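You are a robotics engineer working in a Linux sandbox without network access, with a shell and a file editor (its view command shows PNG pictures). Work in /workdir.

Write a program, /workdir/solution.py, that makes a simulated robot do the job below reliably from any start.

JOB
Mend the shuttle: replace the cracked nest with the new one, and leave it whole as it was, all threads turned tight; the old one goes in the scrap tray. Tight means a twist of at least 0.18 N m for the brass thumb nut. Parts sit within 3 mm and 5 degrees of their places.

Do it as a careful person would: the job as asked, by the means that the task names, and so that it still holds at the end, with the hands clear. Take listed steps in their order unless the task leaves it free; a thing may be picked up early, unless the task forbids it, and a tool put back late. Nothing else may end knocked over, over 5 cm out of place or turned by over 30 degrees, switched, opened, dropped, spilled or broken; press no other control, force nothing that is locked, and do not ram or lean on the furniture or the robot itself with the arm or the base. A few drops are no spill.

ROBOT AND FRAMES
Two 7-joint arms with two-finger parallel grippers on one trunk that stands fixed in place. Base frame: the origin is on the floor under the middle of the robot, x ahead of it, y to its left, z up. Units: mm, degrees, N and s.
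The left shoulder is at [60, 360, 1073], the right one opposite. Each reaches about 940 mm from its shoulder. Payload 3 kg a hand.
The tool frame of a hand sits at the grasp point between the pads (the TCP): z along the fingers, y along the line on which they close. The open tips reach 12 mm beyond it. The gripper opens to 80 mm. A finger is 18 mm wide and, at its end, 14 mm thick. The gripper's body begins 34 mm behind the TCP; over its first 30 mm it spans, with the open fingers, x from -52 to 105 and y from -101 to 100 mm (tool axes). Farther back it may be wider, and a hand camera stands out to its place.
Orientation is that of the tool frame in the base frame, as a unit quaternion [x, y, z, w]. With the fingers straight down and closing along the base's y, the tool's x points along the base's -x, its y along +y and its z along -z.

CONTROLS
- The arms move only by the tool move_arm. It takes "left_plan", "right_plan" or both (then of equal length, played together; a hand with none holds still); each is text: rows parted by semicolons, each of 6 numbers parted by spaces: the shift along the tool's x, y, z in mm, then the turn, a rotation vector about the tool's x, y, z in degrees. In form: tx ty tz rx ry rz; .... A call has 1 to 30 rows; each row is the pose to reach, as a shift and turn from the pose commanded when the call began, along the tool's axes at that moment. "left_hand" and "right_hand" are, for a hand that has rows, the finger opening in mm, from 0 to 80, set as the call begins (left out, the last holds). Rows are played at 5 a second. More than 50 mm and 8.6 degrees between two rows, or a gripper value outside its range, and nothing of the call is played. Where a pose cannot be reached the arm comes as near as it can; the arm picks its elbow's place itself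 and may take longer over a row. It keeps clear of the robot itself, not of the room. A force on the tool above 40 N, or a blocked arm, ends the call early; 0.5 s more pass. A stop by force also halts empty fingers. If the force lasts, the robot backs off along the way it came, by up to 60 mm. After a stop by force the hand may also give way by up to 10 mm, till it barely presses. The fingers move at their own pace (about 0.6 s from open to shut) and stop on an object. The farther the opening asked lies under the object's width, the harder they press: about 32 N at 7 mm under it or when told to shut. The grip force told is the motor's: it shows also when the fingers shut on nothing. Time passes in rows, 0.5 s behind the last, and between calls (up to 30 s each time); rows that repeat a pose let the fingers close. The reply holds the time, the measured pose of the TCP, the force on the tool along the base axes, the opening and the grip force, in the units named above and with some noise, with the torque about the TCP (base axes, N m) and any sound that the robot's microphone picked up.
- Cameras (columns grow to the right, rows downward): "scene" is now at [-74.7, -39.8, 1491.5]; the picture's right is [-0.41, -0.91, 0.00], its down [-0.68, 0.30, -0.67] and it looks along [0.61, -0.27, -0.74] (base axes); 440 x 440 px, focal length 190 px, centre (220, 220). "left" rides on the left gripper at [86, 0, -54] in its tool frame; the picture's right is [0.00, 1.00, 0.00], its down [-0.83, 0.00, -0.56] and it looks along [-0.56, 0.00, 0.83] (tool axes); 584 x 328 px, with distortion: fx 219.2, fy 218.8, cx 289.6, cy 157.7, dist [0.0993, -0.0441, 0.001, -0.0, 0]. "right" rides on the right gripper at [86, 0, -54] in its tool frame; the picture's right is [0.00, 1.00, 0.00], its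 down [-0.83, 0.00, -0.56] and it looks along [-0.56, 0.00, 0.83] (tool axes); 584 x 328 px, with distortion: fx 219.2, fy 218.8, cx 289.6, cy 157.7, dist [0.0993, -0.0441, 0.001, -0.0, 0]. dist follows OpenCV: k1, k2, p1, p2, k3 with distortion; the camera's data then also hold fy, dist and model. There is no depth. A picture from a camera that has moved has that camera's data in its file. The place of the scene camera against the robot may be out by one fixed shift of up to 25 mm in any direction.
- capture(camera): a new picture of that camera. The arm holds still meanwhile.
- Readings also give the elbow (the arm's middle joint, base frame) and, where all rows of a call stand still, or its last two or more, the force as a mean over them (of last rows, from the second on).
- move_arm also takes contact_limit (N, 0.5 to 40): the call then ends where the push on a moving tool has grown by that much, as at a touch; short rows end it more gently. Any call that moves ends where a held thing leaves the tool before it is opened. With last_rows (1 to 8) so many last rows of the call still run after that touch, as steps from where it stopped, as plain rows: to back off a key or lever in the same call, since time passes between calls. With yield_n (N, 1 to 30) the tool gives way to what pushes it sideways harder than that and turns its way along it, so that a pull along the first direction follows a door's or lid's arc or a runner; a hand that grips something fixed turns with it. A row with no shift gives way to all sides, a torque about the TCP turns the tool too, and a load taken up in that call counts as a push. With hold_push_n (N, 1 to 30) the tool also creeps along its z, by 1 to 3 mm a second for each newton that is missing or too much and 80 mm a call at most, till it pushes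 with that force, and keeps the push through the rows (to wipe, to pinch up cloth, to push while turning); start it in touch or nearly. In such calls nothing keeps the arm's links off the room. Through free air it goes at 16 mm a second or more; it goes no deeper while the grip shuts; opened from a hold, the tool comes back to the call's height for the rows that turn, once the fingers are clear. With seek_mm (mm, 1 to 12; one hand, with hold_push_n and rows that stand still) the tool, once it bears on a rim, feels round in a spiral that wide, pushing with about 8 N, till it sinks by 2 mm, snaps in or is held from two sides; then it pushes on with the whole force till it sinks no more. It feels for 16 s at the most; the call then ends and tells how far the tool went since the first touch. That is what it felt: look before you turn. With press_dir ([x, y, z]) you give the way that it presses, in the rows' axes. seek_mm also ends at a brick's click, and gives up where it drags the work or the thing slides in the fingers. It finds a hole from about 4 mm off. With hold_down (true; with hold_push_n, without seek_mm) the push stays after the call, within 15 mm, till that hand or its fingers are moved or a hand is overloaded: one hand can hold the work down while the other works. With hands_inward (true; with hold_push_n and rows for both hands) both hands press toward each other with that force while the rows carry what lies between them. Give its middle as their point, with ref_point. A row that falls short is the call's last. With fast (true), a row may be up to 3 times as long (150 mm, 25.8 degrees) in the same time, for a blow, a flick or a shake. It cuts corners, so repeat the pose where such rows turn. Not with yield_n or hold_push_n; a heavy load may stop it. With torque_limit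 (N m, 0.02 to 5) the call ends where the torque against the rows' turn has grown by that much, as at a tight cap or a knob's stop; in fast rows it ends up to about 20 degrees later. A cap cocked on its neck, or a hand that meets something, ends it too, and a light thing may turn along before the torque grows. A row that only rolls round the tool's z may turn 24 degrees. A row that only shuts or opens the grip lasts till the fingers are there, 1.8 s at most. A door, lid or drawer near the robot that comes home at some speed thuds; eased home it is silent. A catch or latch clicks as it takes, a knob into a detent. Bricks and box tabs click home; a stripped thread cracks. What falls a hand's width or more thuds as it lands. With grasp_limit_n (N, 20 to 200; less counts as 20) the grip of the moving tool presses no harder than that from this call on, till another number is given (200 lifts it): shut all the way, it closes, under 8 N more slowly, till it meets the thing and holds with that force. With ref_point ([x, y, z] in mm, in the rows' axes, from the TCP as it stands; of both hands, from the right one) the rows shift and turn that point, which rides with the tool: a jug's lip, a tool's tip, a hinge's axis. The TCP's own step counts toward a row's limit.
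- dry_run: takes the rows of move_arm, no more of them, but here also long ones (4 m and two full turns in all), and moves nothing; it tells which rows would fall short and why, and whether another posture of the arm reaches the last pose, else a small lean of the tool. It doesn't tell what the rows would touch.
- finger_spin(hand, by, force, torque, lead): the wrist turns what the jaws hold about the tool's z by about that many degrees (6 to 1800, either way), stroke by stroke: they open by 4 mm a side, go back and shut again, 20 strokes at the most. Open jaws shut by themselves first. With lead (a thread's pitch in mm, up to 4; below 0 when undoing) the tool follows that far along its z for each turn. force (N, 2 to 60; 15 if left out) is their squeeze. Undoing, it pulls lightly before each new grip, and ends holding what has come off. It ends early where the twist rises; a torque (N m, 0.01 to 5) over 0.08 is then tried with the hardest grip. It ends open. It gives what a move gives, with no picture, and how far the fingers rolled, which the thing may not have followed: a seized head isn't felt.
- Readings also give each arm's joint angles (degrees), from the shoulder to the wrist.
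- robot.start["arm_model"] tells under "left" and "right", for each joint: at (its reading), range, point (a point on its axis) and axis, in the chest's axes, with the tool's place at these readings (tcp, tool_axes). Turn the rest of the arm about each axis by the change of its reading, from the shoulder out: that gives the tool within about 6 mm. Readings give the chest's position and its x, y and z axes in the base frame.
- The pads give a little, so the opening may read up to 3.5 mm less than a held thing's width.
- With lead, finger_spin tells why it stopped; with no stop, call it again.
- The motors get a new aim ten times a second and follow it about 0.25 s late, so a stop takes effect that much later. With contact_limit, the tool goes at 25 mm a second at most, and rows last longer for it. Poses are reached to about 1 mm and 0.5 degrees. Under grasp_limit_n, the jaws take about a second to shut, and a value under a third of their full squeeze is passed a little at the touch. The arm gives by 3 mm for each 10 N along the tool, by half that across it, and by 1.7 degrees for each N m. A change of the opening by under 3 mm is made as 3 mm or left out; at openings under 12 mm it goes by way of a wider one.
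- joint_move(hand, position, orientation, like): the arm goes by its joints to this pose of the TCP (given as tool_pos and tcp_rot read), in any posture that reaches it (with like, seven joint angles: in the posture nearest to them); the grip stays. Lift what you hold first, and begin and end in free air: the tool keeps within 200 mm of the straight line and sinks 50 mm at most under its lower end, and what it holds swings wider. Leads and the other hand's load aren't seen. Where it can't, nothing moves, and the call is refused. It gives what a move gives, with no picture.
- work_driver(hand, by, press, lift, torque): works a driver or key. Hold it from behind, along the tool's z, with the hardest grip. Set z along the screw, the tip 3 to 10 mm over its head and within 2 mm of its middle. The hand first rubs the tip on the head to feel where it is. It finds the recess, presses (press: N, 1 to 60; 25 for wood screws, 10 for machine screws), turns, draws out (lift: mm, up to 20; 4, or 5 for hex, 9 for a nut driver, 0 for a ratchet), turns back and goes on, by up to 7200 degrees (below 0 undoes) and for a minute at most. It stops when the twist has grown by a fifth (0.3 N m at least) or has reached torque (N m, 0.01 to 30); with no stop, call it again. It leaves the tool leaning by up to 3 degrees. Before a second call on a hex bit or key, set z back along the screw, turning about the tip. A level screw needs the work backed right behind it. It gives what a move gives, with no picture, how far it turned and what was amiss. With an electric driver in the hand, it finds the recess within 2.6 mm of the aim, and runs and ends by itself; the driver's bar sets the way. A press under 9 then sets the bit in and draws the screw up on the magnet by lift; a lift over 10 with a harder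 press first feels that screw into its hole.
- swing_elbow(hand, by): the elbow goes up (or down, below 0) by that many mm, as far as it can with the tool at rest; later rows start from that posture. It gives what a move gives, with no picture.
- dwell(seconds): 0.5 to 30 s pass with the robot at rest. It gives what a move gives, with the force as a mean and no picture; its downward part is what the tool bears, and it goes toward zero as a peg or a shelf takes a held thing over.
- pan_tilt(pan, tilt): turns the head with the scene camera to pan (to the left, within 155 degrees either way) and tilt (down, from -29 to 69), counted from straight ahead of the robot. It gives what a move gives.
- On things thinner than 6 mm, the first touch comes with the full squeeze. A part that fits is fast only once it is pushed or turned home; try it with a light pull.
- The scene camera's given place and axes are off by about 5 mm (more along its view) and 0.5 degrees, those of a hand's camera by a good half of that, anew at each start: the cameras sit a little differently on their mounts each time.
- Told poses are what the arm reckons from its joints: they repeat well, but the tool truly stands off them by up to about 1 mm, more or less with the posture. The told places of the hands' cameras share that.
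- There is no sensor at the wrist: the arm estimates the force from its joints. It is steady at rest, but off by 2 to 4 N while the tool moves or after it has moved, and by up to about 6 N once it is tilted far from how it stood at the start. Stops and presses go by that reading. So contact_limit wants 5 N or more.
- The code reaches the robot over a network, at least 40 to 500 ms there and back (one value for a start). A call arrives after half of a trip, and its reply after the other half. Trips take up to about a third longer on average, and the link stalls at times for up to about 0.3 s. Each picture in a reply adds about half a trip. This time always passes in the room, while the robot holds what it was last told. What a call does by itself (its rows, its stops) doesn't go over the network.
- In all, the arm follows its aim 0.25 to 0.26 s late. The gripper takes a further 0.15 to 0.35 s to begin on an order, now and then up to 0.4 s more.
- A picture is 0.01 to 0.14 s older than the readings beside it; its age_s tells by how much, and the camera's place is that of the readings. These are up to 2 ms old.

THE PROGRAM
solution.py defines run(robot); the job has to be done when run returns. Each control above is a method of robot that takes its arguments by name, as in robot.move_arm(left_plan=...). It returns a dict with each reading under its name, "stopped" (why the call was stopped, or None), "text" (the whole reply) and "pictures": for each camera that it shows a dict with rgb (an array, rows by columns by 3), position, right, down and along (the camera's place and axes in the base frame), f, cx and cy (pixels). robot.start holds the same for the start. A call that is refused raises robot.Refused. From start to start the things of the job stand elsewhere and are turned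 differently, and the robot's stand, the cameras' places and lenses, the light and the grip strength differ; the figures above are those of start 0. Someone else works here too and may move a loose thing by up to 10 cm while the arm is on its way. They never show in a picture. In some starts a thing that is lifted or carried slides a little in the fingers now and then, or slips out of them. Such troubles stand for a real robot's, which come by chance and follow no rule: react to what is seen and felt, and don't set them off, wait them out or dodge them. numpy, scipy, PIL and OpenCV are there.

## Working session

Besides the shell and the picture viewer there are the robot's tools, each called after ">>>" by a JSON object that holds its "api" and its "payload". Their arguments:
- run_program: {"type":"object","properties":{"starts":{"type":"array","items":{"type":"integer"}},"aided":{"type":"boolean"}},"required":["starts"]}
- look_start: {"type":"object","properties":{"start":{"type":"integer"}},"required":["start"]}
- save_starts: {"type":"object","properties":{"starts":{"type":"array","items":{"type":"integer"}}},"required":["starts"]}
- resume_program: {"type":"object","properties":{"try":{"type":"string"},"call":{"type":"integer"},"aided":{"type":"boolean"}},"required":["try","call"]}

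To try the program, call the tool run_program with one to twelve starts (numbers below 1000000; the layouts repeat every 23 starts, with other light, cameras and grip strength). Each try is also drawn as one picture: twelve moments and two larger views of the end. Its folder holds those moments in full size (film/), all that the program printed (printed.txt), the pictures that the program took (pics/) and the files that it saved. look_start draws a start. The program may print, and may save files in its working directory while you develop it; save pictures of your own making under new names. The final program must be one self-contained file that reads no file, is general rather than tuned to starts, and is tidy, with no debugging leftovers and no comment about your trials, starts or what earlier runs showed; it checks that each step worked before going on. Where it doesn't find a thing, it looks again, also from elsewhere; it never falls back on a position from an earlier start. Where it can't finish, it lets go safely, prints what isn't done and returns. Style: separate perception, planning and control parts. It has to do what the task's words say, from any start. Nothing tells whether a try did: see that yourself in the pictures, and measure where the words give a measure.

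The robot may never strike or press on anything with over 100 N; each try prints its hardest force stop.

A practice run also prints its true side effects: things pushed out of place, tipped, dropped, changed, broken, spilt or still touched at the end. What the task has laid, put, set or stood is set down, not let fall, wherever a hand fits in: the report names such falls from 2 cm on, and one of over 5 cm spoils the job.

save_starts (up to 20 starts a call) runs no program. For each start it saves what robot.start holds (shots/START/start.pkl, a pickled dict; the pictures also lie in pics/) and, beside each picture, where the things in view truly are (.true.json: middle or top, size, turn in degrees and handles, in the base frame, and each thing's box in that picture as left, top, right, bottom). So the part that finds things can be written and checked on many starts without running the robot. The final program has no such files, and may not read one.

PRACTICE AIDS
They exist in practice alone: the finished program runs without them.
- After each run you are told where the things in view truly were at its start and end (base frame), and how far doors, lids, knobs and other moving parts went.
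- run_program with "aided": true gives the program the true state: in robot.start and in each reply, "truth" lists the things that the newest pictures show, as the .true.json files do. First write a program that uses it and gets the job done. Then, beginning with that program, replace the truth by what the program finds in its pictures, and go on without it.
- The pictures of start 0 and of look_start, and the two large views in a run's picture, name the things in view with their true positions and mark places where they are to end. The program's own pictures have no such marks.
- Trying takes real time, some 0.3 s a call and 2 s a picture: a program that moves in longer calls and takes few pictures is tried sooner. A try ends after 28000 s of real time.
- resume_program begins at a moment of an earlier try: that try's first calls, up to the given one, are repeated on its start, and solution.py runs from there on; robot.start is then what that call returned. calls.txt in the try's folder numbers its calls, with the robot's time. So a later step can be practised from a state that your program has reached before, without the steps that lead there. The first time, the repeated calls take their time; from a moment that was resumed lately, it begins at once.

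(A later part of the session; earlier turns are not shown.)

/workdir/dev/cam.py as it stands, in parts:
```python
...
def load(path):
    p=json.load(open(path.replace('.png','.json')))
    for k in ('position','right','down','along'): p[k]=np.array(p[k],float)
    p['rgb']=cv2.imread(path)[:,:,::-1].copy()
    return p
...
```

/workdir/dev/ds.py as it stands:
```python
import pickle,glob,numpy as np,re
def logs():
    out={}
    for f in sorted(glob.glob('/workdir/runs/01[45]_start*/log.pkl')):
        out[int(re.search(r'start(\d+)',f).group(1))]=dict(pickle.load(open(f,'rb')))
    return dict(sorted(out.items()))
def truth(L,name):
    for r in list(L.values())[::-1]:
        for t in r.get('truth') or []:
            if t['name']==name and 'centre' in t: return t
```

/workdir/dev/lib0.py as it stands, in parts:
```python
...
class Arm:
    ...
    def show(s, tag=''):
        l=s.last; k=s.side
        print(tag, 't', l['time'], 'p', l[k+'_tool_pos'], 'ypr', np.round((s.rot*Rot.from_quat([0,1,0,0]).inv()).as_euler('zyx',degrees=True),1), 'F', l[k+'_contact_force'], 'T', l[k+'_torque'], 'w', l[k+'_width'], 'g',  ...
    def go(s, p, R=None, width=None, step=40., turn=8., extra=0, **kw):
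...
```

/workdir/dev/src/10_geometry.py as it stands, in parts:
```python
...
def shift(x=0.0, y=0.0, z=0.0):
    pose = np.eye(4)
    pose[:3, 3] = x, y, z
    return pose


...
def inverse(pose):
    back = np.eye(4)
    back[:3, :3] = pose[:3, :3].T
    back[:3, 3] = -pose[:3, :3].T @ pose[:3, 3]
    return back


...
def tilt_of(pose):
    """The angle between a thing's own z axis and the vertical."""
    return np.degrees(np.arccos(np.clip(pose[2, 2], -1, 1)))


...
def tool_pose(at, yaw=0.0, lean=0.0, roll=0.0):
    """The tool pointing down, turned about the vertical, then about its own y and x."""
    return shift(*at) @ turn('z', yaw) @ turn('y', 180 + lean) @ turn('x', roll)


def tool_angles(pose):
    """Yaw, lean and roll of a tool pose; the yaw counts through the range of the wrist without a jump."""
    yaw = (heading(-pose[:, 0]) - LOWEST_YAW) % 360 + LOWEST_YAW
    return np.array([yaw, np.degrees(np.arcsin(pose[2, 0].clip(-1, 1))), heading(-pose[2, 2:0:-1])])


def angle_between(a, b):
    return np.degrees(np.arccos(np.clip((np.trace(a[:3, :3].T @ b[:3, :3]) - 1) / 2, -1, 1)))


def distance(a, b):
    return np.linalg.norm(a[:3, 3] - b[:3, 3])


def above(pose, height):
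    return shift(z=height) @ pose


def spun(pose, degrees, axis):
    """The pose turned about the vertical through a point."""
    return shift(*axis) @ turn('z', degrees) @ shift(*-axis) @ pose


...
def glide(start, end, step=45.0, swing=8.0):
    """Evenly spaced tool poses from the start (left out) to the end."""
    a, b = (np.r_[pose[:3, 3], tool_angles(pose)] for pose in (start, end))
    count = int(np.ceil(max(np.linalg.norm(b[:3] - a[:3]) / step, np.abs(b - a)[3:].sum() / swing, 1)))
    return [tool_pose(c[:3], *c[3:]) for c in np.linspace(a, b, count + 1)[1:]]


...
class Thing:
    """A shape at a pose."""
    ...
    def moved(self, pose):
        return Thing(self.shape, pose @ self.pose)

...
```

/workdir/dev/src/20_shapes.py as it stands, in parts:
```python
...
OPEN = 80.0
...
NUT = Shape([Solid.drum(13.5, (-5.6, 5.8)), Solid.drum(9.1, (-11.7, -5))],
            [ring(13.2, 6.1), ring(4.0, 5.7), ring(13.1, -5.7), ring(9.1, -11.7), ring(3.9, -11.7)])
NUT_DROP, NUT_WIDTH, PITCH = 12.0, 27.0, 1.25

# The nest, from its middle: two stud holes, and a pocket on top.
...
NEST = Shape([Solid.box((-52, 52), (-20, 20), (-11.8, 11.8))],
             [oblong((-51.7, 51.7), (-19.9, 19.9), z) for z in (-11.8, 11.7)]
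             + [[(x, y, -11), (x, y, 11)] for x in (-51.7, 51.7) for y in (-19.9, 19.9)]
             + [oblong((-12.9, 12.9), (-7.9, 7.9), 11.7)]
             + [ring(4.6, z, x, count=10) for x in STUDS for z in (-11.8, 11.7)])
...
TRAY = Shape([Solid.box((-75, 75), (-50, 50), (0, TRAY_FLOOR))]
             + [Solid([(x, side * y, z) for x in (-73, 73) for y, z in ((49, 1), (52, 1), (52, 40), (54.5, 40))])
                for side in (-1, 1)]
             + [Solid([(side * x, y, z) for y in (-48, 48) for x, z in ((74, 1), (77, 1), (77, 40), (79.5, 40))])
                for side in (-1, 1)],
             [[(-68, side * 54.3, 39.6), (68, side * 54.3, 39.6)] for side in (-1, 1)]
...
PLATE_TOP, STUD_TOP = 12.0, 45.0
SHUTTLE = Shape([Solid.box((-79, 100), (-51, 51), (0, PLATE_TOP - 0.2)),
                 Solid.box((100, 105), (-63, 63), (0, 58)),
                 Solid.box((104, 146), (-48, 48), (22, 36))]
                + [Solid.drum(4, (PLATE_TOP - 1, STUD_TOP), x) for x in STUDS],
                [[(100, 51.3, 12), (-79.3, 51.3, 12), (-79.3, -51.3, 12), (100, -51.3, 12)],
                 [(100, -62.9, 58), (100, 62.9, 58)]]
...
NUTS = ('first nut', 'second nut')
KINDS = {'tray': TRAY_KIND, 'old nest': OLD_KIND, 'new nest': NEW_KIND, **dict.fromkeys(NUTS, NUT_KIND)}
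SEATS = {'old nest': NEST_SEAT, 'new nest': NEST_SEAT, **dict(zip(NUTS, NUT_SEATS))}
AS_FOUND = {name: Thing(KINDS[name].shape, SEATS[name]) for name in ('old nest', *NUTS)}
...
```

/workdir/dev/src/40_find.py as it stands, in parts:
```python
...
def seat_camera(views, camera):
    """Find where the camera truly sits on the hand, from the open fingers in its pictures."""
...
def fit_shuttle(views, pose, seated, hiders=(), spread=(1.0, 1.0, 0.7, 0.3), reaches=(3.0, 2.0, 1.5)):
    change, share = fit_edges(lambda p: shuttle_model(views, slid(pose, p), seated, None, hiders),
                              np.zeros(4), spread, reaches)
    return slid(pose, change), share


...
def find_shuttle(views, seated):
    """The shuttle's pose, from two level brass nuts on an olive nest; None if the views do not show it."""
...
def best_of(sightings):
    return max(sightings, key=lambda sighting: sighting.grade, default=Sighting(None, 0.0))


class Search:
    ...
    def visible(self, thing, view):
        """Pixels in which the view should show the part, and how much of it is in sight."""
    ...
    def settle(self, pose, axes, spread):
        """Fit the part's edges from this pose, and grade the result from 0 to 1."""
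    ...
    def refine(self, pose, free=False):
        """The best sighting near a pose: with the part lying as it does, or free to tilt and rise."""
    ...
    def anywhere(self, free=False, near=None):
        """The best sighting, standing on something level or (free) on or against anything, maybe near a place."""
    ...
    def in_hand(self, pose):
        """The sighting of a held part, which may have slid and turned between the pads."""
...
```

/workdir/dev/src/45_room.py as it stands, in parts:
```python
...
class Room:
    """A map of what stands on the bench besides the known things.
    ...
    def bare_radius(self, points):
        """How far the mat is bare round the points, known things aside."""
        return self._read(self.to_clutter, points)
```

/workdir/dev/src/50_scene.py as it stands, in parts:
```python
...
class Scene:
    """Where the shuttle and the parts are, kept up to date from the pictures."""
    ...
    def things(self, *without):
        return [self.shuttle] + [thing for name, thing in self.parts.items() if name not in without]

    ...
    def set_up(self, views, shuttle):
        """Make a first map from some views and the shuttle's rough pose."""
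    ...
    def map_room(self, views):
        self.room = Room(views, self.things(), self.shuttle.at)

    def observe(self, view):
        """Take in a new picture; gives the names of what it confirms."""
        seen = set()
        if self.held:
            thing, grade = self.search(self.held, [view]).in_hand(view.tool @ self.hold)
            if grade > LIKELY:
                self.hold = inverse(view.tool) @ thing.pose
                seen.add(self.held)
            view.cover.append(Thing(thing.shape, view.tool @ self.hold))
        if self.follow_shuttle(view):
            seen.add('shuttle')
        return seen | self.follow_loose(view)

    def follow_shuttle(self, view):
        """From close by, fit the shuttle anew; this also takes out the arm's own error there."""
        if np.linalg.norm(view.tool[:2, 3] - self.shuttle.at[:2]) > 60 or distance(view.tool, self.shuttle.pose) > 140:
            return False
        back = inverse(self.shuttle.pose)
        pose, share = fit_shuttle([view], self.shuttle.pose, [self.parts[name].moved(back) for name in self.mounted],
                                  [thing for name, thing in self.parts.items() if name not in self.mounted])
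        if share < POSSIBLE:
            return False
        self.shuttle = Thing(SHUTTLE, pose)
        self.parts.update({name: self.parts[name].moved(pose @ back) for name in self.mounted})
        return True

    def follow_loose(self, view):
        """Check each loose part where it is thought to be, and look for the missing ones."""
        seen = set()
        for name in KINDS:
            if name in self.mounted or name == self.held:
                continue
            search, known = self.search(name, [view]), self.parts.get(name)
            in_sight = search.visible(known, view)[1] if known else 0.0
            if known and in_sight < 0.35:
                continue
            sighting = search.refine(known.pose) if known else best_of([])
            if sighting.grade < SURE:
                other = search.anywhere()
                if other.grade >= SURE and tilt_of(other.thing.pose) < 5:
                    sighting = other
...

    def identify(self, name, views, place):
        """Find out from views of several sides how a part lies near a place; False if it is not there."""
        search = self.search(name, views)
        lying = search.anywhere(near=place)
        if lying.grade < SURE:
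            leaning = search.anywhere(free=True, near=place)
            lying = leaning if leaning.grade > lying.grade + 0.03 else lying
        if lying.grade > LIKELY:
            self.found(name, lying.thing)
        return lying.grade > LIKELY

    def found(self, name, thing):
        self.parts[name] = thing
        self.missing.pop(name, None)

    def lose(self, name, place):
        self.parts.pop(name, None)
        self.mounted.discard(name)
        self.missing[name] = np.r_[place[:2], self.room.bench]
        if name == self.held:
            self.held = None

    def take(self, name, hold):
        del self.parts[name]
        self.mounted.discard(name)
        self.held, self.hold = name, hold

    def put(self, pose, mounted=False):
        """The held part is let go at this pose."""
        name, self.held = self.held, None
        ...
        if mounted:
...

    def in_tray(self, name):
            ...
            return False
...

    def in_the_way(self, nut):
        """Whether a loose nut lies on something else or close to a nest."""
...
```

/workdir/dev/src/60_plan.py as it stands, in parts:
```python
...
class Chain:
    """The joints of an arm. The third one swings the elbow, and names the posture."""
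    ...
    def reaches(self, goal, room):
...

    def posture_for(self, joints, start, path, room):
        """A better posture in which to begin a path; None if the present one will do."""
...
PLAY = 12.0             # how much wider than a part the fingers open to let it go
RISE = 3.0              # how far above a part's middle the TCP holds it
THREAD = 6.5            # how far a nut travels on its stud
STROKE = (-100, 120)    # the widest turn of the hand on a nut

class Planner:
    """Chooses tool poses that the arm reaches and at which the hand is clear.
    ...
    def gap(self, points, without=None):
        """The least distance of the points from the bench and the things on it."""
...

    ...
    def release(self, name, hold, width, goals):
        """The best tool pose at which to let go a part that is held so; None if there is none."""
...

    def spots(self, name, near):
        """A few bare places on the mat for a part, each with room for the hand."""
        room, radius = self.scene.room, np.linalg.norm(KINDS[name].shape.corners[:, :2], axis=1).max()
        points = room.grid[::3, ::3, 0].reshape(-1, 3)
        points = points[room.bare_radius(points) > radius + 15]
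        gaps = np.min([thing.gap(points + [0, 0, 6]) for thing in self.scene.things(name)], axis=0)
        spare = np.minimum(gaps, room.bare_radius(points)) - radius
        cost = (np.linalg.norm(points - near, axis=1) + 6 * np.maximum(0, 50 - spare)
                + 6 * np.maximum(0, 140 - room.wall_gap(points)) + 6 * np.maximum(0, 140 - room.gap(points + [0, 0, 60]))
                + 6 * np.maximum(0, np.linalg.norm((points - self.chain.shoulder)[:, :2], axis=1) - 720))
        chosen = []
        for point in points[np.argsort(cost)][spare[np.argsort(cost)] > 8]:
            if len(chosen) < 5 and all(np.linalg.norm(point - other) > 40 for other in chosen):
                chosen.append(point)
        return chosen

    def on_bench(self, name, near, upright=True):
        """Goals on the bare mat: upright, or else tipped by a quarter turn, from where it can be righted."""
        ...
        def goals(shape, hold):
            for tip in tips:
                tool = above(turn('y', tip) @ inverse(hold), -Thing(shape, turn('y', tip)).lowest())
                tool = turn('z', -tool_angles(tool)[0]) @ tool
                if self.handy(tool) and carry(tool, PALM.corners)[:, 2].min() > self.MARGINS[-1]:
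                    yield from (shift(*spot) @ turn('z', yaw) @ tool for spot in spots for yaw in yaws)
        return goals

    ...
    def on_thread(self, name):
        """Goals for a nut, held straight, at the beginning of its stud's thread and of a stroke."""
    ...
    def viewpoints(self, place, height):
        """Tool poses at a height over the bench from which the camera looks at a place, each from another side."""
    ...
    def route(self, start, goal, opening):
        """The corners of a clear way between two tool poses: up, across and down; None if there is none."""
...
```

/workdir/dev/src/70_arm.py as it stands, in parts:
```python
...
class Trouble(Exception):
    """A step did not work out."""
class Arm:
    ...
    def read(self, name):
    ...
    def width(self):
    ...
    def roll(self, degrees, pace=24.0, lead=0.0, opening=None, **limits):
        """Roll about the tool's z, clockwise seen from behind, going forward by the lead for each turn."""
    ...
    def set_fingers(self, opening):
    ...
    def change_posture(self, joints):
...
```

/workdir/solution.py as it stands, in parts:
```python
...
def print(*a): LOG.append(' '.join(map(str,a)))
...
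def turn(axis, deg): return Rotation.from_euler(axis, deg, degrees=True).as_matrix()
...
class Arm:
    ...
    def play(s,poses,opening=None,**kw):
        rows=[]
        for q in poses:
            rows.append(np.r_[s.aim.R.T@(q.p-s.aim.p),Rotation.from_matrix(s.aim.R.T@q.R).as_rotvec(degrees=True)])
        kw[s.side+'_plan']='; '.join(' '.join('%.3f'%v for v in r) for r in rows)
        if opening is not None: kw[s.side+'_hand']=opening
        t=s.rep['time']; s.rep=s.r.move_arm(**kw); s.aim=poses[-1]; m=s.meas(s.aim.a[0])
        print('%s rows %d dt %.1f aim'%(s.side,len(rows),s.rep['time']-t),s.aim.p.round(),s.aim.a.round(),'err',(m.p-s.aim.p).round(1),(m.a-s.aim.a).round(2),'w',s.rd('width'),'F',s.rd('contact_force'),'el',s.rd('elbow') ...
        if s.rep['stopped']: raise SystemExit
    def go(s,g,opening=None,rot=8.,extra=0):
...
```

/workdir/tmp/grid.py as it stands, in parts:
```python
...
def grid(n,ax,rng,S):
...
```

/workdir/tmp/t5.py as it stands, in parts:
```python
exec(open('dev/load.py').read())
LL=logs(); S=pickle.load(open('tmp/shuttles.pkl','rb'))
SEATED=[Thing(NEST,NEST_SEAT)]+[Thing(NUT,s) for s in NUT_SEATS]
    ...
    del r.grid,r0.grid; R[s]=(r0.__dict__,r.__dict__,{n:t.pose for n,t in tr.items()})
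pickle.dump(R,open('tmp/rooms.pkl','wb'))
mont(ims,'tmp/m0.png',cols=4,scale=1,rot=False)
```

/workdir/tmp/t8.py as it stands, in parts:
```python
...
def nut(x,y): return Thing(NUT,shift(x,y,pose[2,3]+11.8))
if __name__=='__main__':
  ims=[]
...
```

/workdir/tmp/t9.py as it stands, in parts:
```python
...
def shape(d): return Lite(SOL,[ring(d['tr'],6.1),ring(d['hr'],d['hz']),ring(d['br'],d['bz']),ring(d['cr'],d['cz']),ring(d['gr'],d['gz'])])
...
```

```bash
cd /workdir; cat > dev/src/80_job.py <<'E'


# =============================================================================
# Control: looking, picking up and setting down
# =============================================================================

HOVER = 55.0

# Tool poses from the arm's shoulder that overlook the bench, and where the idle hand waits.
LOOKOUTS = [tool_pose((580, 190, -70)), tool_pose((580, -10, -70)), tool_pose((680, 90, -120), lean=10),
            tool_pose((520, 330, -40), 25), tool_pose((460, 40, 0), lean=10)]
WAITING = tool_pose((420, -60, -23))


class Worker:
    """The right arm, with what it knows of the scene. Each skill checks its outcome and raises Trouble."""

    def __init__(self, robot):
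        self.arm, self.chain = Arm(robot, 'right'), Chain(robot.start, 'right')
        self.scene = Scene()
        self.planner = Planner(self.chain, self.scene)

    # ----- moving

    def checked(self, stopped, touch_expected=False):
        """Pass on why a call stopped, unless the held part is gone or the arm met something unforeseen."""
        name = self.scene.held
        if name and (self.arm.width < 8 or 'left the tool' in (stopped or '')):
            self.scene.lose(name, self.arm.pose[:3, 3])
            raise Trouble(f'the {name} slipped out of the fingers')
        if stopped and not touch_expected:
            raise Trouble(stopped)
        return stopped

    def move(self, poses, opening=None, **limits):
        self.checked(self.arm.play(poses, opening, **limits))

    def feel(self, poses, force):
        """Move till something bears with this force; gives whether it did."""
        return bool(self.checked(self.arm.play(poses, contact_limit=force), touch_expected=True))

    def travel(self, goal, opening=None, then=()):
        """Go to a pose by a clear route, in a posture that also suits the poses that follow."""
        corners = self.planner.route(self.arm.aim, goal, max(self.arm.width, opening or 0))
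        if corners is None:
            raise Trouble('there is no clear way for the hand')
        path = []
        for a, b in itertools.pairwise(corners):
            if not np.allclose(a, b):
                path += [a] + glide(a, b, 22 if self.scene.held else 45)
        if distance(self.arm.aim, corners[0]) > 2:
            self.move(glide(self.arm.aim, corners[0], 22))
        posture = self.chain.posture_for(self.arm.read('joint angles'), corners[0], [*path, *then], self.scene.room)
        if posture is not None:
            self.checked(self.arm.change_posture(posture))
        self.move(path[1:] + [goal], opening)

    def line_up(self, tool, opening=None):
        """Bring the tool exactly to a pose close by."""
        for _ in range(4):
            self.move(glide(self.arm.aim, tool), opening)
            if distance(self.arm.pose, tool) < 0.4 and angle_between(self.arm.pose, tool) < 0.5:
                return

    def rise(self, height):
        start = self.arm.pose
        self.move(glide(start, above(start, height)), contact_limit=15)

    def shut(self, width, tool=None):
        """Close the fingers, at a pose close by if one is given, on something of this width."""
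        self.move([self.arm.aim if tool is None else tool] * 2, 0)
        for _ in range(3):
            if self.arm.read('grasp_force') < 12 or self.arm.width > width + 2:
                self.checked(self.arm.set_fingers(0))
        if not width - 4 < self.arm.width < width + 2:
            raise Trouble(f'the fingers shut to {self.arm.width:.0f} mm, not on something of {width:.0f} mm')

    # ----- looking

    def glance(self):
        view = self.arm.view(self.scene.camera)
        self.scene.observe(view)
        return view

    def look(self):
        """Take a picture; all parts have to be accounted for after it."""
        view = self.glance()
        for name in self.scene.missing:
            raise Trouble(f'the {name} is not where it was')
        return view

    def survey(self):
        """Find the shuttle from above the bench, then measure it and map the room from closer by."""
        scene, views, shuttle = self.scene, [], None
        for lookout in LOOKOUTS:
            self.move(glide(self.arm.aim, shift(*self.chain.shoulder) @ lookout), OPEN)
            views.append(self.arm.view(scene.camera))
            if len(views) == 2:
                seat_camera(views, scene.camera)
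            if len(views) >= 3 and (shuttle := find_shuttle(views[-3:], AS_FOUND.values())) is not None:
                break
        else:
            raise Trouble('the shuttle cannot be found')
        for offset, yaw in (((0, 0, 130), 0), ((-20, 10, 150), 60)):
            self.move(glide(self.arm.aim, tool_pose(shuttle[:3, 3] + offset, yaw)))
            views.append(self.arm.view(scene.camera))
        scene.set_up(views, shuttle)
        while scene.missing:
            views.append(self.hunt(next(iter(scene.missing))))
        scene.map_room(views)

    def hunt(self, name):
        """Look for a missing part, first where it was last seen and then all over the mat; gives the last view."""
        scene, examined = self.scene, []
        places = [(scene.missing[name], 150, 2)] + [
            (scene.shuttle.at + (x, y, 0), 200, 3) for x, y in ((-60, 0), (-60, -160), (-40, 200), (100, -90), (100, 120))]
        for place, height, sides in places:
            for tool in itertools.islice(self.planner.viewpoints(place, height), sides):
                self.travel(tool, None if scene.held else OPEN)
                view = self.glance()
                if name not in scene.missing:
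                    return view
                search = scene.search(name, [view])
                hint, grade = best_of([search.anywhere(), search.anywhere(free=True)])
                if grade > POSSIBLE and sum(np.linalg.norm(hint.at - other) < 30 for other in examined) < 2:
                    examined.append(hint.at)
                    if self.examine(name, hint.at):
                        return view
        raise Trouble(f'the {name} cannot be found')

    def examine(self, name, place):
        """Look closely from several sides at what may be a missing part; gives whether it is."""
        views = []
        for tool in itertools.islice(self.planner.viewpoints(place, 100 if name in NUTS else 130), 3):
            self.travel(tool)
            views.append(self.glance())
            if name not in self.scene.missing:
                return True
        return bool(views) and self.scene.identify(name, views, place)

    # ----- picking up

    def ways_to_bench(self, name):
        return [self.planner.on_bench(name, self.arm.aim, upright) for upright in (True, False)]

    def fetch(self, name, goals):
        """Get a part into the hand so that it can reach a goal, if need be by setting it down elsewhere first."""
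        for _ in range(5):
            if not self.scene.held:
                self.pick_up(name, goals)
            if self.planner.release(name, self.scene.hold, self.arm.width, goals) is not None:
                return
            self.set_aside()
        raise Trouble(f'the {name} cannot be taken the right way')

    def pick_up(self, name, goals=None):
        scene = self.scene
        choices = ([goals] if goals else []) + self.ways_to_bench(name)
        for attempt in range(5):
            grasp = next(filter(None, (self.planner.grasp(name, choice, self.arm.yaw) for choice in choices)), None)
            if grasp is None:
                raise Trouble(f'there is no room to grasp the {name}')
            hover = above(grasp.tool, HOVER)
            if attempt and distance(hover, self.arm.aim) < 15 and angle_between(hover, self.arm.aim) < 20:
                break
            self.travel(hover, grasp.opening, [grasp.tool])
            self.look()
        else:
            raise Trouble(f'the {name} does not stay in its place')

        expected = scene.parts[name].pose
        self.move(glide(self.arm.aim, hover), grasp.opening)
        self.move(glide(hover, grasp.tool), contact_limit=8)
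        self.look()
        if distance(scene.parts[name].pose, expected) > 4:
            raise Trouble(f'the {name} has moved')
        self.shut(grasp.width)
        scene.take(name, grasp.hold)
        self.rise(HOVER)
        self.look()

    # ----- setting down

    def carry_over(self, goals, height, then=lambda tool: [tool]):
        """Bring the held part over a goal and see how it sits in the fingers; gives the tool pose for letting go."""
        name = self.scene.held
        for attempt in range(5):
            tool = self.planner.release(name, self.scene.hold, self.arm.width, goals)
            if tool is None:
                raise Trouble(f'the {name} cannot be set down as it is held')
            hover = above(tool, height)
            if attempt and distance(hover, self.arm.aim) < 4 and angle_between(hover, self.arm.aim) < 4:
                return tool
            self.travel(hover, then=then(tool))
            self.look()
        raise Trouble(f'the {name} does not stay still in the fingers')

    def touch_down(self, tool):
        """Lower the held part to about this pose till it bears; gives how far above the pose that was."""
        gentle = [above(tool, z) for z in np.arange(6, -8, -1.5) if tool[2, 3] + z < self.arm.aim[2, 3]]
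        if not self.feel(glide(self.arm.aim, gentle[0]) + gentle[1:], 6):
            raise Trouble(f'nothing bears the {self.scene.held}')
        return self.arm.pose[2, 3] - tool[2, 3]

    def let_go(self, tool, mounted=False):
        self.scene.put(tool @ self.scene.hold, mounted)
        self.checked(self.arm.set_fingers(self.arm.width + PLAY))
        self.rise(HOVER)

    def set_down(self, goals):
        tool = self.carry_over(goals, 48)
        self.move(glide(self.arm.aim, above(tool, 48)))
        if self.touch_down(tool) > 10:
            raise Trouble(f'something is under the {self.scene.held}')
        self.let_go(tool)
        self.look()

    def set_aside(self):
        """Set the held part down on the mat, upright if the hold allows it."""
        name = self.scene.held
        for goals in self.ways_to_bench(name):
            if self.planner.release(name, self.scene.hold, self.arm.width, goals) is not None:
                return self.set_down(goals)
        return self.lay_down()

    def lay_down(self):
        """Lower the held part straight down onto whatever is there, and let it go."""
        start, name = self.arm.aim, self.scene.held
        depth = start[2, 3] - self.scene.room.bench
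        self.feel([above(start, -z) for z in np.arange(2, depth, 2)], 6)
        self.let_go(self.arm.pose)
        self.scene.lose(name, start[:3, 3])

    def back_off(self):
        """After trouble: let go of whatever is fast, and rise clear of the things on the bench."""
        scene, start = self.scene, self.arm.pose
        height = scene.room.bench + 80 - start[2, 3]
        if scene.held and height > 0 and self.feel([above(start, z) for z in np.arange(2, height + 2, 2)], 12):
            name = scene.held
            scene.put(self.arm.pose @ scene.hold, mounted=name in NUTS)
            if name not in NUTS or np.linalg.norm((scene.parts[name].pose - scene.seat(name))[:2, 3]) > 5:
                scene.lose(name, start[:3, 3])
        if not scene.held:
            if self.arm.read('grasp_force') > 5:
                self.arm.set_fingers(min(self.arm.width + PLAY, OPEN))
            if height > 0:
                self.rise(height)


# =============================================================================
# Control: the job
# =============================================================================

TIGHT = 0.18    # N m


class Mending(Worker):
    """Takes the steps that the state of the scene calls for, so that one that fails is simply taken again."""

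    def __init__(self, robot):
        super().__init__(robot)
        self.tight = set()
        self.inspected = False

    # ----- nuts

    def reach_nut(self, name, yaw, sweep):
        """Bring the open fingers round a nut on its stud; gives the place for the TCP."""
        def place():
            return self.scene.parts[name].at + [0, 0, RISE + 0.3]

        if np.linalg.norm(self.arm.aim[:3, 3] - place()) > 8:
            self.travel(tool_pose(place() + [0, 0, 40], yaw), NUT_WIDTH + PLAY + 5,
                        glide(tool_pose(place(), yaw), tool_pose(place(), yaw + sweep)))
            self.gauge(name, self.look())
            self.line_up(tool_pose(place() + [0, 0, 40], yaw))
            self.move([tool_pose(place(), yaw)], contact_limit=8)
        return place()

    def gauge(self, name, view):
        """How far a part on the studs is above its seat, as a view shows it."""
        height = self.scene.gauge(name, view)
        if height is None:
            self.scene.lose(name, self.scene.seat(name)[:3, 3])
            raise Trouble(f'the {name} is not on the shuttle')
        return height

    def turn_nut(self, name, place, start, end, **manner):
        """Grip a nut anew at one yaw and turn it to another; `place` follows it. Gives whether it held back."""
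        if abs(self.arm.yaw - start) > 2 or self.arm.read('grasp_force') > 5:
            self.checked(self.arm.roll(self.arm.yaw - start, opening=NUT_WIDTH + PLAY))
        self.shut(NUT_WIDTH, tool_pose(place, start))
        self.centre(place)
        stopped = self.checked(self.arm.roll(start - end, lead=PITCH, **manner), 'torque_limit' in manner)
        self.centre(place)
        place[2] = self.scene.screw(name, start - self.arm.yaw) + RISE + 0.3
        return bool(stopped)

    def centre(self, place):
        """The jaws pull the hand onto the nut's axis along the line on which they close."""
        closing = self.arm.pose[:2, 1]
        place[:2] += closing * ((self.arm.pose[:2, 3] - place[:2]) @ closing)

    def comes_free(self):
        """Pull lightly at the held nut."""
        start = self.arm.pose
        fast = self.feel([above(start, z) for z in range(1, 9)], 6)
        if fast:
            self.move([start])
        return not fast

    def unscrew(self, name):
        scene = self.scene
        low, high = self.planner.stroke(name)
        place = self.reach_nut(name, low, high - low)
        for _ in range(int((THREAD + 3) / PITCH * 360 / max(high - low, 60))):
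            self.turn_nut(name, place, low, high)
            nut = scene.parts[name].pose
            if nut[2, 3] - scene.seat(name)[2, 3] > THREAD - 1.5:
                scene.take(name, shift(z=RISE) @ turn('y', 180))
                if self.comes_free():
                    self.rise(10)
                    self.look()
                    return self.set_aside()
                scene.put(nut, mounted=True)
        raise Trouble(f'the {name} does not come off')

    def park(self, name):
        if not self.scene.held:
            self.pick_up(name)
        self.set_aside()

    def start_thread(self, name):
        scene, goals = self.scene, self.planner.on_thread(name)
        low, high = self.planner.stroke(name)

        def stroke(tool):
            return [spun(tool, -angle, (tool @ scene.hold)[:3, 3]) for angle in range(8, high - low + 1, 8)]

        self.fetch(name, goals)
        for attempt in range(3):
            tool = self.carry_over(goals, 12, stroke)
            self.line_up(above(tool, 10))
            self.touch_down(tool)
            if attempt:
                self.seek()
            self.move(stroke(self.arm.aim), hold_push_n=5)
            if not self.comes_free():
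                scene.put(above(scene.seat(name), THREAD), mounted=True)
                scene.screw(name, high - low)
                return
        raise Trouble(f'the {name} does not take the thread')

    def seek(self):
        """Feel round for the studs' holes."""
        self.checked(self.arm.play([self.arm.aim] * 2, hold_push_n=8, seek_mm=4), touch_expected=True)

    def tighten(self, name):
        scene = self.scene
        low, high = self.planner.stroke(name)
        place = self.reach_nut(name, high, low - high)
        for _ in range(int((THREAD + 3) / PITCH * 360 / max(high - low, 60))):
            held_back = self.turn_nut(name, place, high, low, torque_limit=0.3)
            down = scene.parts[name].at[2] - scene.seat(name)[2, 3] < 0.1
            if (held_back or down) and self.nip_up(name, place, (low + high) / 2 + 30):
                break
        else:
            raise Trouble(f'the {name} does not get tight')
        self.rise(45)
        if self.gauge(name, self.look()) > 2:
            raise Trouble(f'the {name} is tight but not down on the nest')
        self.tight.add(name)

    def nip_up(self, name, place, yaw):
        """Turn a nut slowly till it bears the twist or the pads slide on it; gives whether it is tight."""
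        proofs = 0
        for _ in range(4):
            if self.turn_nut(name, place, yaw, yaw - 24, pace=1.5, torque_limit=0.4):
                proofs += yaw - self.arm.yaw < 8
                self.checked(self.arm.set_fingers(NUT_WIDTH + PLAY))
            else:
                twist = self.arm.twist()
                self.checked(self.arm.set_fingers(NUT_WIDTH + PLAY))
                if twist - self.arm.twist() < TIGHT:
                    return False
                proofs += 1
            if proofs == 2:
                return True
        return False

    # ----- nests

    def scrap(self, name):
        self.fetch(name, self.planner.in_tray)
        self.set_down(self.planner.in_tray)
        if not self.scene.in_tray(name):
            raise Trouble(f'the {name} is not in the tray')

    def fit(self, name):
        self.fetch(name, self.planner.on_studs)
        height = STUD_TOP - PLATE_TOP + 8
        tool = self.carry_over(self.planner.on_studs, height)
        self.line_up(above(tool, height - 2))
        if self.touch_down(tool) > 2.5:
            self.seek()
            if self.touch_down(above(self.arm.aim, tool[2, 3] - self.arm.aim[2, 3])) > 2.5:
                raise Trouble(f'the {name} does not go down over the studs')
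        self.let_go(tool, mounted=True)
        if self.gauge(name, self.look()) > 2:
            self.scene.lose(name, tool[:3, 3])
            raise Trouble(f'the {name} is not down on the plate')

    # ----- the whole

    def inspect(self, _):
        """A last look at the tray and at the shuttle."""
        for place, height in ((self.scene.parts['tray'].at, 150), (self.scene.seat('new nest')[:3, 3], 120)):
            for tool in itertools.islice(self.planner.viewpoints(place, height), 1):
                self.travel(tool, OPEN)
            view = self.look()
        for name in ('new nest', *NUTS):
            if self.gauge(name, view) > 2:
                self.tight.discard(name)
        self.inspected = True

    def next_step(self):
        """The step that is due, and the part that it is about; None when all is done."""
        scene = self.scene
        for name in scene.missing:
            return self.hunt, name
        if 'new nest' not in scene.mounted:
            for nut in sorted(NUTS, key=lambda name: name != scene.held):
                if nut in scene.mounted:
                    return self.unscrew, nut
                if nut == scene.held or scene.in_the_way(nut):
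                    return self.park, nut
        if not scene.in_tray('old nest'):
            return self.scrap, 'old nest'
        if 'new nest' not in scene.mounted:
            return self.fit, 'new nest'
        for nut in NUTS:
            if nut not in scene.mounted:
                return self.start_thread, nut
            if nut not in self.tight:
                return self.tighten, nut
        return None if self.inspected else (self.inspect, None)

    def work(self):
        self.survey()
        failures = collections.Counter()
        for _ in range(80):
            if (due := self.next_step()) is None:
                return
            step, name = due
            try:
                if self.scene.held and step != self.hunt and (self.scene.held != name or failures[due] % 2):
                    self.set_aside()
                step(name)
            except Trouble as trouble:
                print(f'Trouble: {trouble}')
                failures[due] += 1
                if failures[due] > (1 if step == self.hunt else 7):
                    raise
                self.back_off()
        raise Trouble('too many tries')

    def withdraw(self):
        """Set down what is still held, and take the hand away."""
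        if self.scene.room:
            self.back_off()
            if self.scene.held:
                self.set_aside()
            self.travel(shift(*self.chain.shoulder) @ LOOKOUTS[0], OPEN)

    def undone(self):
        done = {'the old nest is not in the scrap tray': self.scene.in_tray('old nest'),
                'the new nest is not on the shuttle': 'new nest' in self.scene.mounted,
                **{f'the {nut} is not tight on the new nest': nut in self.tight for nut in NUTS}}
        return [text for text, is_done in done.items() if not is_done]


def clear_left_arm(robot):
    arm = Arm(robot, 'left')
    arm.play(glide(arm.aim, shift(*Chain(robot.start, 'left').shoulder) @ WAITING))


def run(robot):
    job = Mending(robot)
    for stage in (functools.partial(clear_left_arm, robot), job.work, job.withdraw):
        try:
            stage()
        except Trouble as trouble:
            print(f'Stopped: {trouble}')
    undone = job.undone()
    print('Not done: ' + '; '.join(undone) if undone else 'The shuttle is mended.')
E
python - <<'E'
p='/workdir/dev/src/50_scene.py'; s=open(p).read()
a=s.index("    def observe("); b=s.index("    def identify(")
s=s[:a]+'''    def observe(self, view):
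        """Take in a new picture."""
        if self.held:
            thing, grade = self.search(self.held, [view]).in_hand(view.tool @ self.hold)
            if grade > LIKELY:
                self.hold = inverse(view.tool) @ thing.pose
            view.cover.append(Thing(thing.shape, view.tool @ self.hold))
        self.follow_shuttle(view)
        self.follow_loose(view)

    def follow_shuttle(self, view):
        """From close by, fit the shuttle anew; this also takes out the arm's own error there."""
        if np.linalg.norm(view.tool[:2, 3] - self.shuttle.at[:2]) > 60 or distance(view.tool, self.shuttle.pose) > 140:
            return
        back = inverse(self.shuttle.pose)
        pose, share = fit_shuttle([view], self.shuttle.pose, [self.parts[name].moved(back) for name in self.mounted],
                                  [thing for name, thing in self.parts.items() if name not in self.mounted])
        if share > POSSIBLE:
            self.shuttle = Thing(SHUTTLE, pose)
            self.parts.update({name: self.parts[name].moved(pose @ back) for name in self.mounted})

    def follow_loose(self, view):
        """Check each loose part where it is thought to be, and look for the missing ones."""
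        for name in KINDS:
            if name in self.mounted or name == self.held:
                continue
            search, known = self.search(name, [view]), self.parts.get(name)
            in_sight = search.visible(known, view)[1] if known else 0.0
            if known and (in_sight < 0.35 or distance(known.pose, view.eye()) > 450):
                continue
            sighting = search.refine(known.pose) if known else best_of([])
            if sighting.grade < SURE:
                other = search.anywhere()
                if other.grade >= SURE and tilt_of(other.thing.pose) < 5:
                    sighting = other
            if sighting.grade > LIKELY:
                self.found(name, sighting.thing)
            elif in_sight > 0.6 and sighting.grade < POSSIBLE:
                self.lose(name, known.at)

    def gauge(self, name, view):
        """How far a mounted part is above its seat; None if the view does not show it on the studs."""
        search, seat = self.search(name, [view]), self.seat(name)
        thing, grade = best_of(search.settle(above(seat, z), np.eye(6)[:3], [0.3, 0.3, 3]) for z in (0, 3, 6))
        if grade < POSSIBLE:
            return None
        height = thing.at[2] - seat[2, 3]
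        self.parts[name] = Thing(thing.shape, above(seat, height if height > 1.5 else 0))
        return height

    def screw(self, name, degrees):
        """A nut on its stud was turned clockwise; gives the height at which that leaves it."""
        seat = self.seat(name)
        height = np.clip(self.parts[name].at[2] - seat[2, 3] - PITCH * degrees / 360, 0, THREAD + 1)
        self.parts[name] = Thing(NUT, above(seat, height))
        return self.parts[name].at[2]

'''+s[b:]
open(p,'w').write(s)
p='/workdir/dev/src/60_plan.py'; s=open(p).read()
s=s.replace("THREAD = 6.5            # how far a nut travels on its stud\n","")
s=s.replace("""                    yield from (shift(*spot) @ turn('z', yaw) @ tool for spot in spots for yaw in yaws)""",
"""                    yield from (shift(*spot) @ turn('z', yaw) @ tool for spot in spots
                                if self.spare_round(name, spot[None])[0] > 5 for yaw in yaws)""")
a=s.index("    def spots("); b=s.index("        cost = (np.linalg.norm(points - near")
s=s[:a]+'''    def spare_round(self, name, points):
        """How much bare mat would be left round a part at each of these points."""
        gaps = [thing.gap(points + [0, 0, 6]) for thing in self.scene.things(name)]
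        radius = np.linalg.norm(KINDS[name].shape.corners[:, :2], axis=1).max()
        return np.min([self.scene.room.bare_radius(points), *gaps], axis=0) - radius

    def spots(self, name, near):
        """A few bare places on the mat for a part, each with room for the hand."""
        room = self.scene.room
        points = room.grid[::3, ::3, 0].reshape(-1, 3)
        spare = self.spare_round(name, points)
'''+s[b:]
open(p,'w').write(s)
p='/workdir/dev/src/20_shapes.py'; s=open(p).read()
s=s.replace("NUT_DROP, NUT_WIDTH, PITCH = 12.0, 27.0, 1.25\n","NUT_DROP, NUT_WIDTH = 12.0, 27.0\nPITCH, THREAD = 1.25, 6.5    # how far it travels on its stud in one turn, and in all\n")
open(p,'w').write(s)
p='/workdir/dev/src/00_head.py'
open(p,'w').write('''"""Mends the shuttle: takes off the thumb nuts, scraps the cracked nest, fits the new one and tightens the nuts.

The right arm does the work and sees with its hand camera. Perception fits known
shapes to edges and colours and keeps a map of the scene; planning chooses grasps,
places and routes that are clear; control takes the steps and checks each of them.
"""

''')
E
cat > dev/build.py <<'E'
import glob,sys
src=''.join(open(f).read() for f in sorted(glob.glob('/workdir/dev/src/*.py')))
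extra=''.join('\n\n'+open('/workdir/dev/'+n+'.py').read() for n in sys.argv[1:])
open('/workdir/solution.py','w').write(src+extra)
print(len(src.splitlines()),'lines',sys.argv[1:])
E
cat > tmp/p1.py <<'E'
exec(open('dev/load.py').read())
LL=logs(); S=pickle.load(open('tmp/shuttles.pkl','rb')); R=pickle.load(open('tmp/rooms.pkl','rb'))
def scene_of(s):
    sc=Scene(); pose=S[s][2]; sc.shuttle=Thing(SHUTTLE,pose); sc.parts={n:t.moved(pose) for n,t in AS_FOUND.items()}; sc.mounted=set(sc.parts)
    r=Room.__new__(Room); r.__dict__=dict(R[s][1]); r.grid=r.origin+r.CELL*np.moveaxis(np.indices((115,160,56)),0,-1); sc.room=r
    dz=shift(z=pose[2,3]-720)
    sc.parts['tray']=Thing(TRAY,dz@R[s][2]['tray']); sc.parts['new nest']=Thing(NEST,dz@R[s][2]['new'])
    return sc,Planner(Chain(LL[s]['start'],'right'),sc)
def sh(t): return 'None' if t is None else '%s %s'%(t[:3,3].round(),tool_angles(t).round())
def shg(g): return 'None' if g is None else sh(g.tool)+' off %.0f dz %.0f op %d'%(g.hold[0,3],g.hold[2,3],g.opening)
if __name__=='__main__':
  for s in LL:
    sc,pl=scene_of(s); t0=time.time()
    print(s,'strokes',[pl.stroke(n) for n in NUTS],'reach',[[pl.chain.reaches(tool_pose(sc.seat(n)[:3,3]+[0,0,3],y),sc.room) for y in (-100,120)] for n in NUTS],'%.1f'%(time.time()-t0))
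    for n in NUTS:
        t=tool_pose(sc.seat(n)[:3,3]+[0,0,25],120); sc.take(n,shift(z=3)@turn('y',180)); t0=time.time()
        g=pl.release(n,sc.hold,27,pl.on_bench(n,t)); r=pl.route(t,above(g,48),27)
        print('   park',sh(g),'route z',r and r[0][2,3].round(),'%.1f'%(time.time()-t0)); sc.put(g@sc.hold)
    t0=time.time(); g=pl.grasp('old nest',pl.in_tray,120); print('   old',shg(g),'->',g and sh(pl.release('old nest',g.hold,40,pl.in_tray)),'%.1f'%(time.time()-t0))
    if g: sc.take('old nest',g.hold); sc.put(pl.release('old nest',g.hold,40,pl.in_tray)@g.hold); assert sc.in_tray('old nest')
    t0=time.time(); g=pl.grasp('new nest',pl.on_studs,0); print('   new',shg(g),'->',g and sh(pl.release('new nest',g.hold,40,pl.on_studs)),'%.1f'%(time.time()-t0))
    if not g:
        t0=time.time(); go=pl.on_bench('new nest',tool_pose(sc.parts['new nest'].at)); g=pl.grasp('new nest',go,0); print('   stage',shg(g),'->',g and sh(pl.release('new nest',g.hold,40,go)),'%.1f'%(time.time()-t0))
E
python tmp/p1.py
```

```text
0 strokes [(-100, 120), (-100, 120)] reach [[True, True], [True, True]] 0.1
   park [ 655. -257.  735.] [60.  0. -0.] route z 793.0 0.0
   park [ 637. -167.  735.] [60.  0. -0.] route z 793.0 0.0
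   old [ 769. -245.  750.] [90. -0. -0.] off 0 dz 6 op 57 -> [716.   1. 742.] [-1. -0. -0.] 0.1
   new [ 642. -404.  735.] [47. -0. -0.] off 0 dz 3 op 57 -> [ 769. -245.  747.] [90. -0. -0.] 0.0
1 strokes [(-100, 120), (-100, 120)] reach [[True, True], [True, True]] 0.1
   park [ 657. -275.  734.] [120.   0.  -0.] route z 793.0 0.0
   park [ 639. -185.  734.] [90.  0. -0.] route z 793.0 0.0
   old [ 771. -245.  750.] [90. -0. -0.] off 0 dz 6 op 57 -> [695. -41. 741.] [-14.  -0.  -0.] 0.1
   new [ 824. -380.  734.] [61. -0. -0.] off 0 dz 3 op 57 -> [ 771. -245.  747.] [90. -0. -0.] 0.0
3 strokes [(-100, 120), (-100, 120)] reach [[True, True], [True, True]] 0.1
   park [ 764. -450.  734.] [120.   0.  -0.] route z 793.0 0.0
   park [ 638. -198.  734.] [30.  0. -0.] route z 793.0 0.0
   old [ 770. -294.  750.] [90. -0. -0.] off 0 dz 6 op 57 -> [715. -65. 742.] [ 5. -0. -0.] 0.1
   new [ 650. -316.  735.] [-71.  -0.  -0.] off 0 dz 3 op 57 -> [ 770. -294.  747.] [90. -0. -0.] 0.0
4 strokes [(-100, 120), (-100, 120)] reach [[True, True], [True, True]] 0.1
   park [ 655. -325.  735.] [120.   0.  -0.] route z 793.0 0.0
   park [ 637. -235.  735.] [90.  0. -0.] route z 793.0 0.0
   old [ 769. -295.  750.] [90. -0. -0.] off 0 dz 6 op 57 -> [672. -58. 742.] [ 9. -0. -0.] 0.1
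   new None -> None 2.6
   stage None -> None 8.8
6 strokes [(-100, 120), (-100, 120)] reach [[True, True], [True, True]] 0.1
   park [ 764. -433.  735.] [120.   0.  -0.] route z 793.0 0.0
   park [ 638. -253.  735.] [90.  0. -0.] route z 793.0 0.0
   old [ 770. -295.  750.] [90. -0. -0.] off 0 dz 6 op 57 -> [723. -58. 742.] [-7. -0. -0.] 0.1
   new [ 661. -352.  735.] [17. -0. -0.] off 0 dz 3 op 57 -> [ 770. -295.  747.] [90. -0. -0.] 0.0
9 strokes [(-100, 120), (-100, 120)] reach [[True, True], [True, True]] 0.1
   park [ 656. -275.  735.] [120.   0.  -0.] route z 793.0 0.0
   park [ 638. -185.  735.] [90.  0. -0.] route z 793.0 0.0
   old [ 770. -245.  750.] [90. -0. -0.] off 0 dz 6 op 57 -> [703. -32. 742.] [35. -0. -0.] 0.1
   new [ 704. -464.  735.] [-109.   -0.   -0.] off -12 dz 3 op 80 -> [ 770. -257.  747.] [90. -0. -0.] 0.4
10 strokes [(-100, 120), (-100, 120)] reach [[True, True], [True, True]] 0.1
   park [ 655. -275.  734.] [120.   0.  -0.] route z 793.0 0.0
   park [ 637. -185.  734.] [90.  0. -0.] route z 793.0 0.0
   old [ 769. -245.  753.] [90. 10. -0.] off -2 dz 9 op 57 -> [801. -35. 744.] [158.  10.  -0.] 0.9
   new [ 645. -429.  735.] [-31. -10.  -0.] off -11 dz 6 op 63 -> [ 769. -257.  748.] [ 90. -10.  -0.] 0.1
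11 strokes [(-100, 120), (-100, 120)] reach [[True, True], [True, True]] 0.1
   park [ 657. -274.  735.] [120.   0.  -0.] route z 793.0 0.0
   park [ 639. -184.  735.] [90.  0. -0.] route z 793.0 0.0
   old [ 771. -244.  753.] [90. 10. -0.] off -2 dz 9 op 57 -> [796. -29. 745.] [155.  10.  -0.] 1.3
   new [ 696. -390.  735.] [49. -0. -0.] off 0 dz 3 op 57 -> [ 771. -244.  747.] [90. -0. -0.] 0.0
12 strokes [(-100, 120), (-100, 120)] reach [[True, True], [True, True]] 0.1
   park [ 656. -275.  735.] [120.   0.  -0.] route z 793.0 0.0
   park [ 638. -185.  735.] [90.  0. -0.] route z 793.0 0.0
   old [ 770. -269.  756.] [ 90. -20.  -0.] off -18 dz 19 op 57 -> [809. -40. 748.] [-11. -20.  -0.] 6.9
   new [ 684. -404.  735.] [-26.  -0.  -0.] off 0 dz 3 op 57 -> [ 770. -245.  747.] [90. -0. -0.] 0.0
15 strokes [(-100, 120), (-100, 120)] reach [[True, True], [True, True]] 0.1
   park [ 656. -292.  735.] [120.   0.  -0.] route z 794.0 0.0
   park [ 638. -202.  735.] [90.  0. -0.] route z 794.0 0.0
   old [ 770. -244.  751.] [90. -0. -0.] off 0 dz 6 op 57 -> [732. -29. 742.] [38. -0. -0.] 0.1
   new [ 869. -226.  738.] [ 55. -20.  -0.] off -9 dz 10 op 63 -> [ 770. -256.  751.] [ 90. -20.  -0.] 3.3
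17 strokes [(-100, 120), (-100, 120)] reach [[True, True], [True, True]] 0.1
   park [ 656. -277.  735.] [120.   0.  -0.] route z 793.0 0.0
   park [ 638. -187.  735.] [90.  0. -0.] route z 793.0 0.0
   old [ 770. -247.  750.] [90. -0. -0.] off 0 dz 6 op 57 -> [678. -37. 742.] [21. -0. -0.] 0.1
   new [ 893. -352.  744.] [ 37. -20.  -0.] off -7 dz 15 op 63 -> [ 770. -259.  756.] [ 90. -20.  -0.] 0.7
19 strokes [(-100, 120), (-100, 120)] reach [[True, True], [True, True]] 0.1
   park [ 764. -381.  735.] [120.   0.  -0.] route z 793.0 0.0
   park [ 638. -183.  735.] [90.  0. -0.] route z 793.0 0.0
   old [ 770. -243.  750.] [90. -0. -0.] off 0 dz 6 op 57 -> [713.  -6. 742.] [-10.  -0.  -0.] 0.1
   new [ 653. -311.  735.] [89. -0. -0.] off -12 dz 3 op 57 -> [ 770. -255.  747.] [90. -0. -0.] 0.1
```

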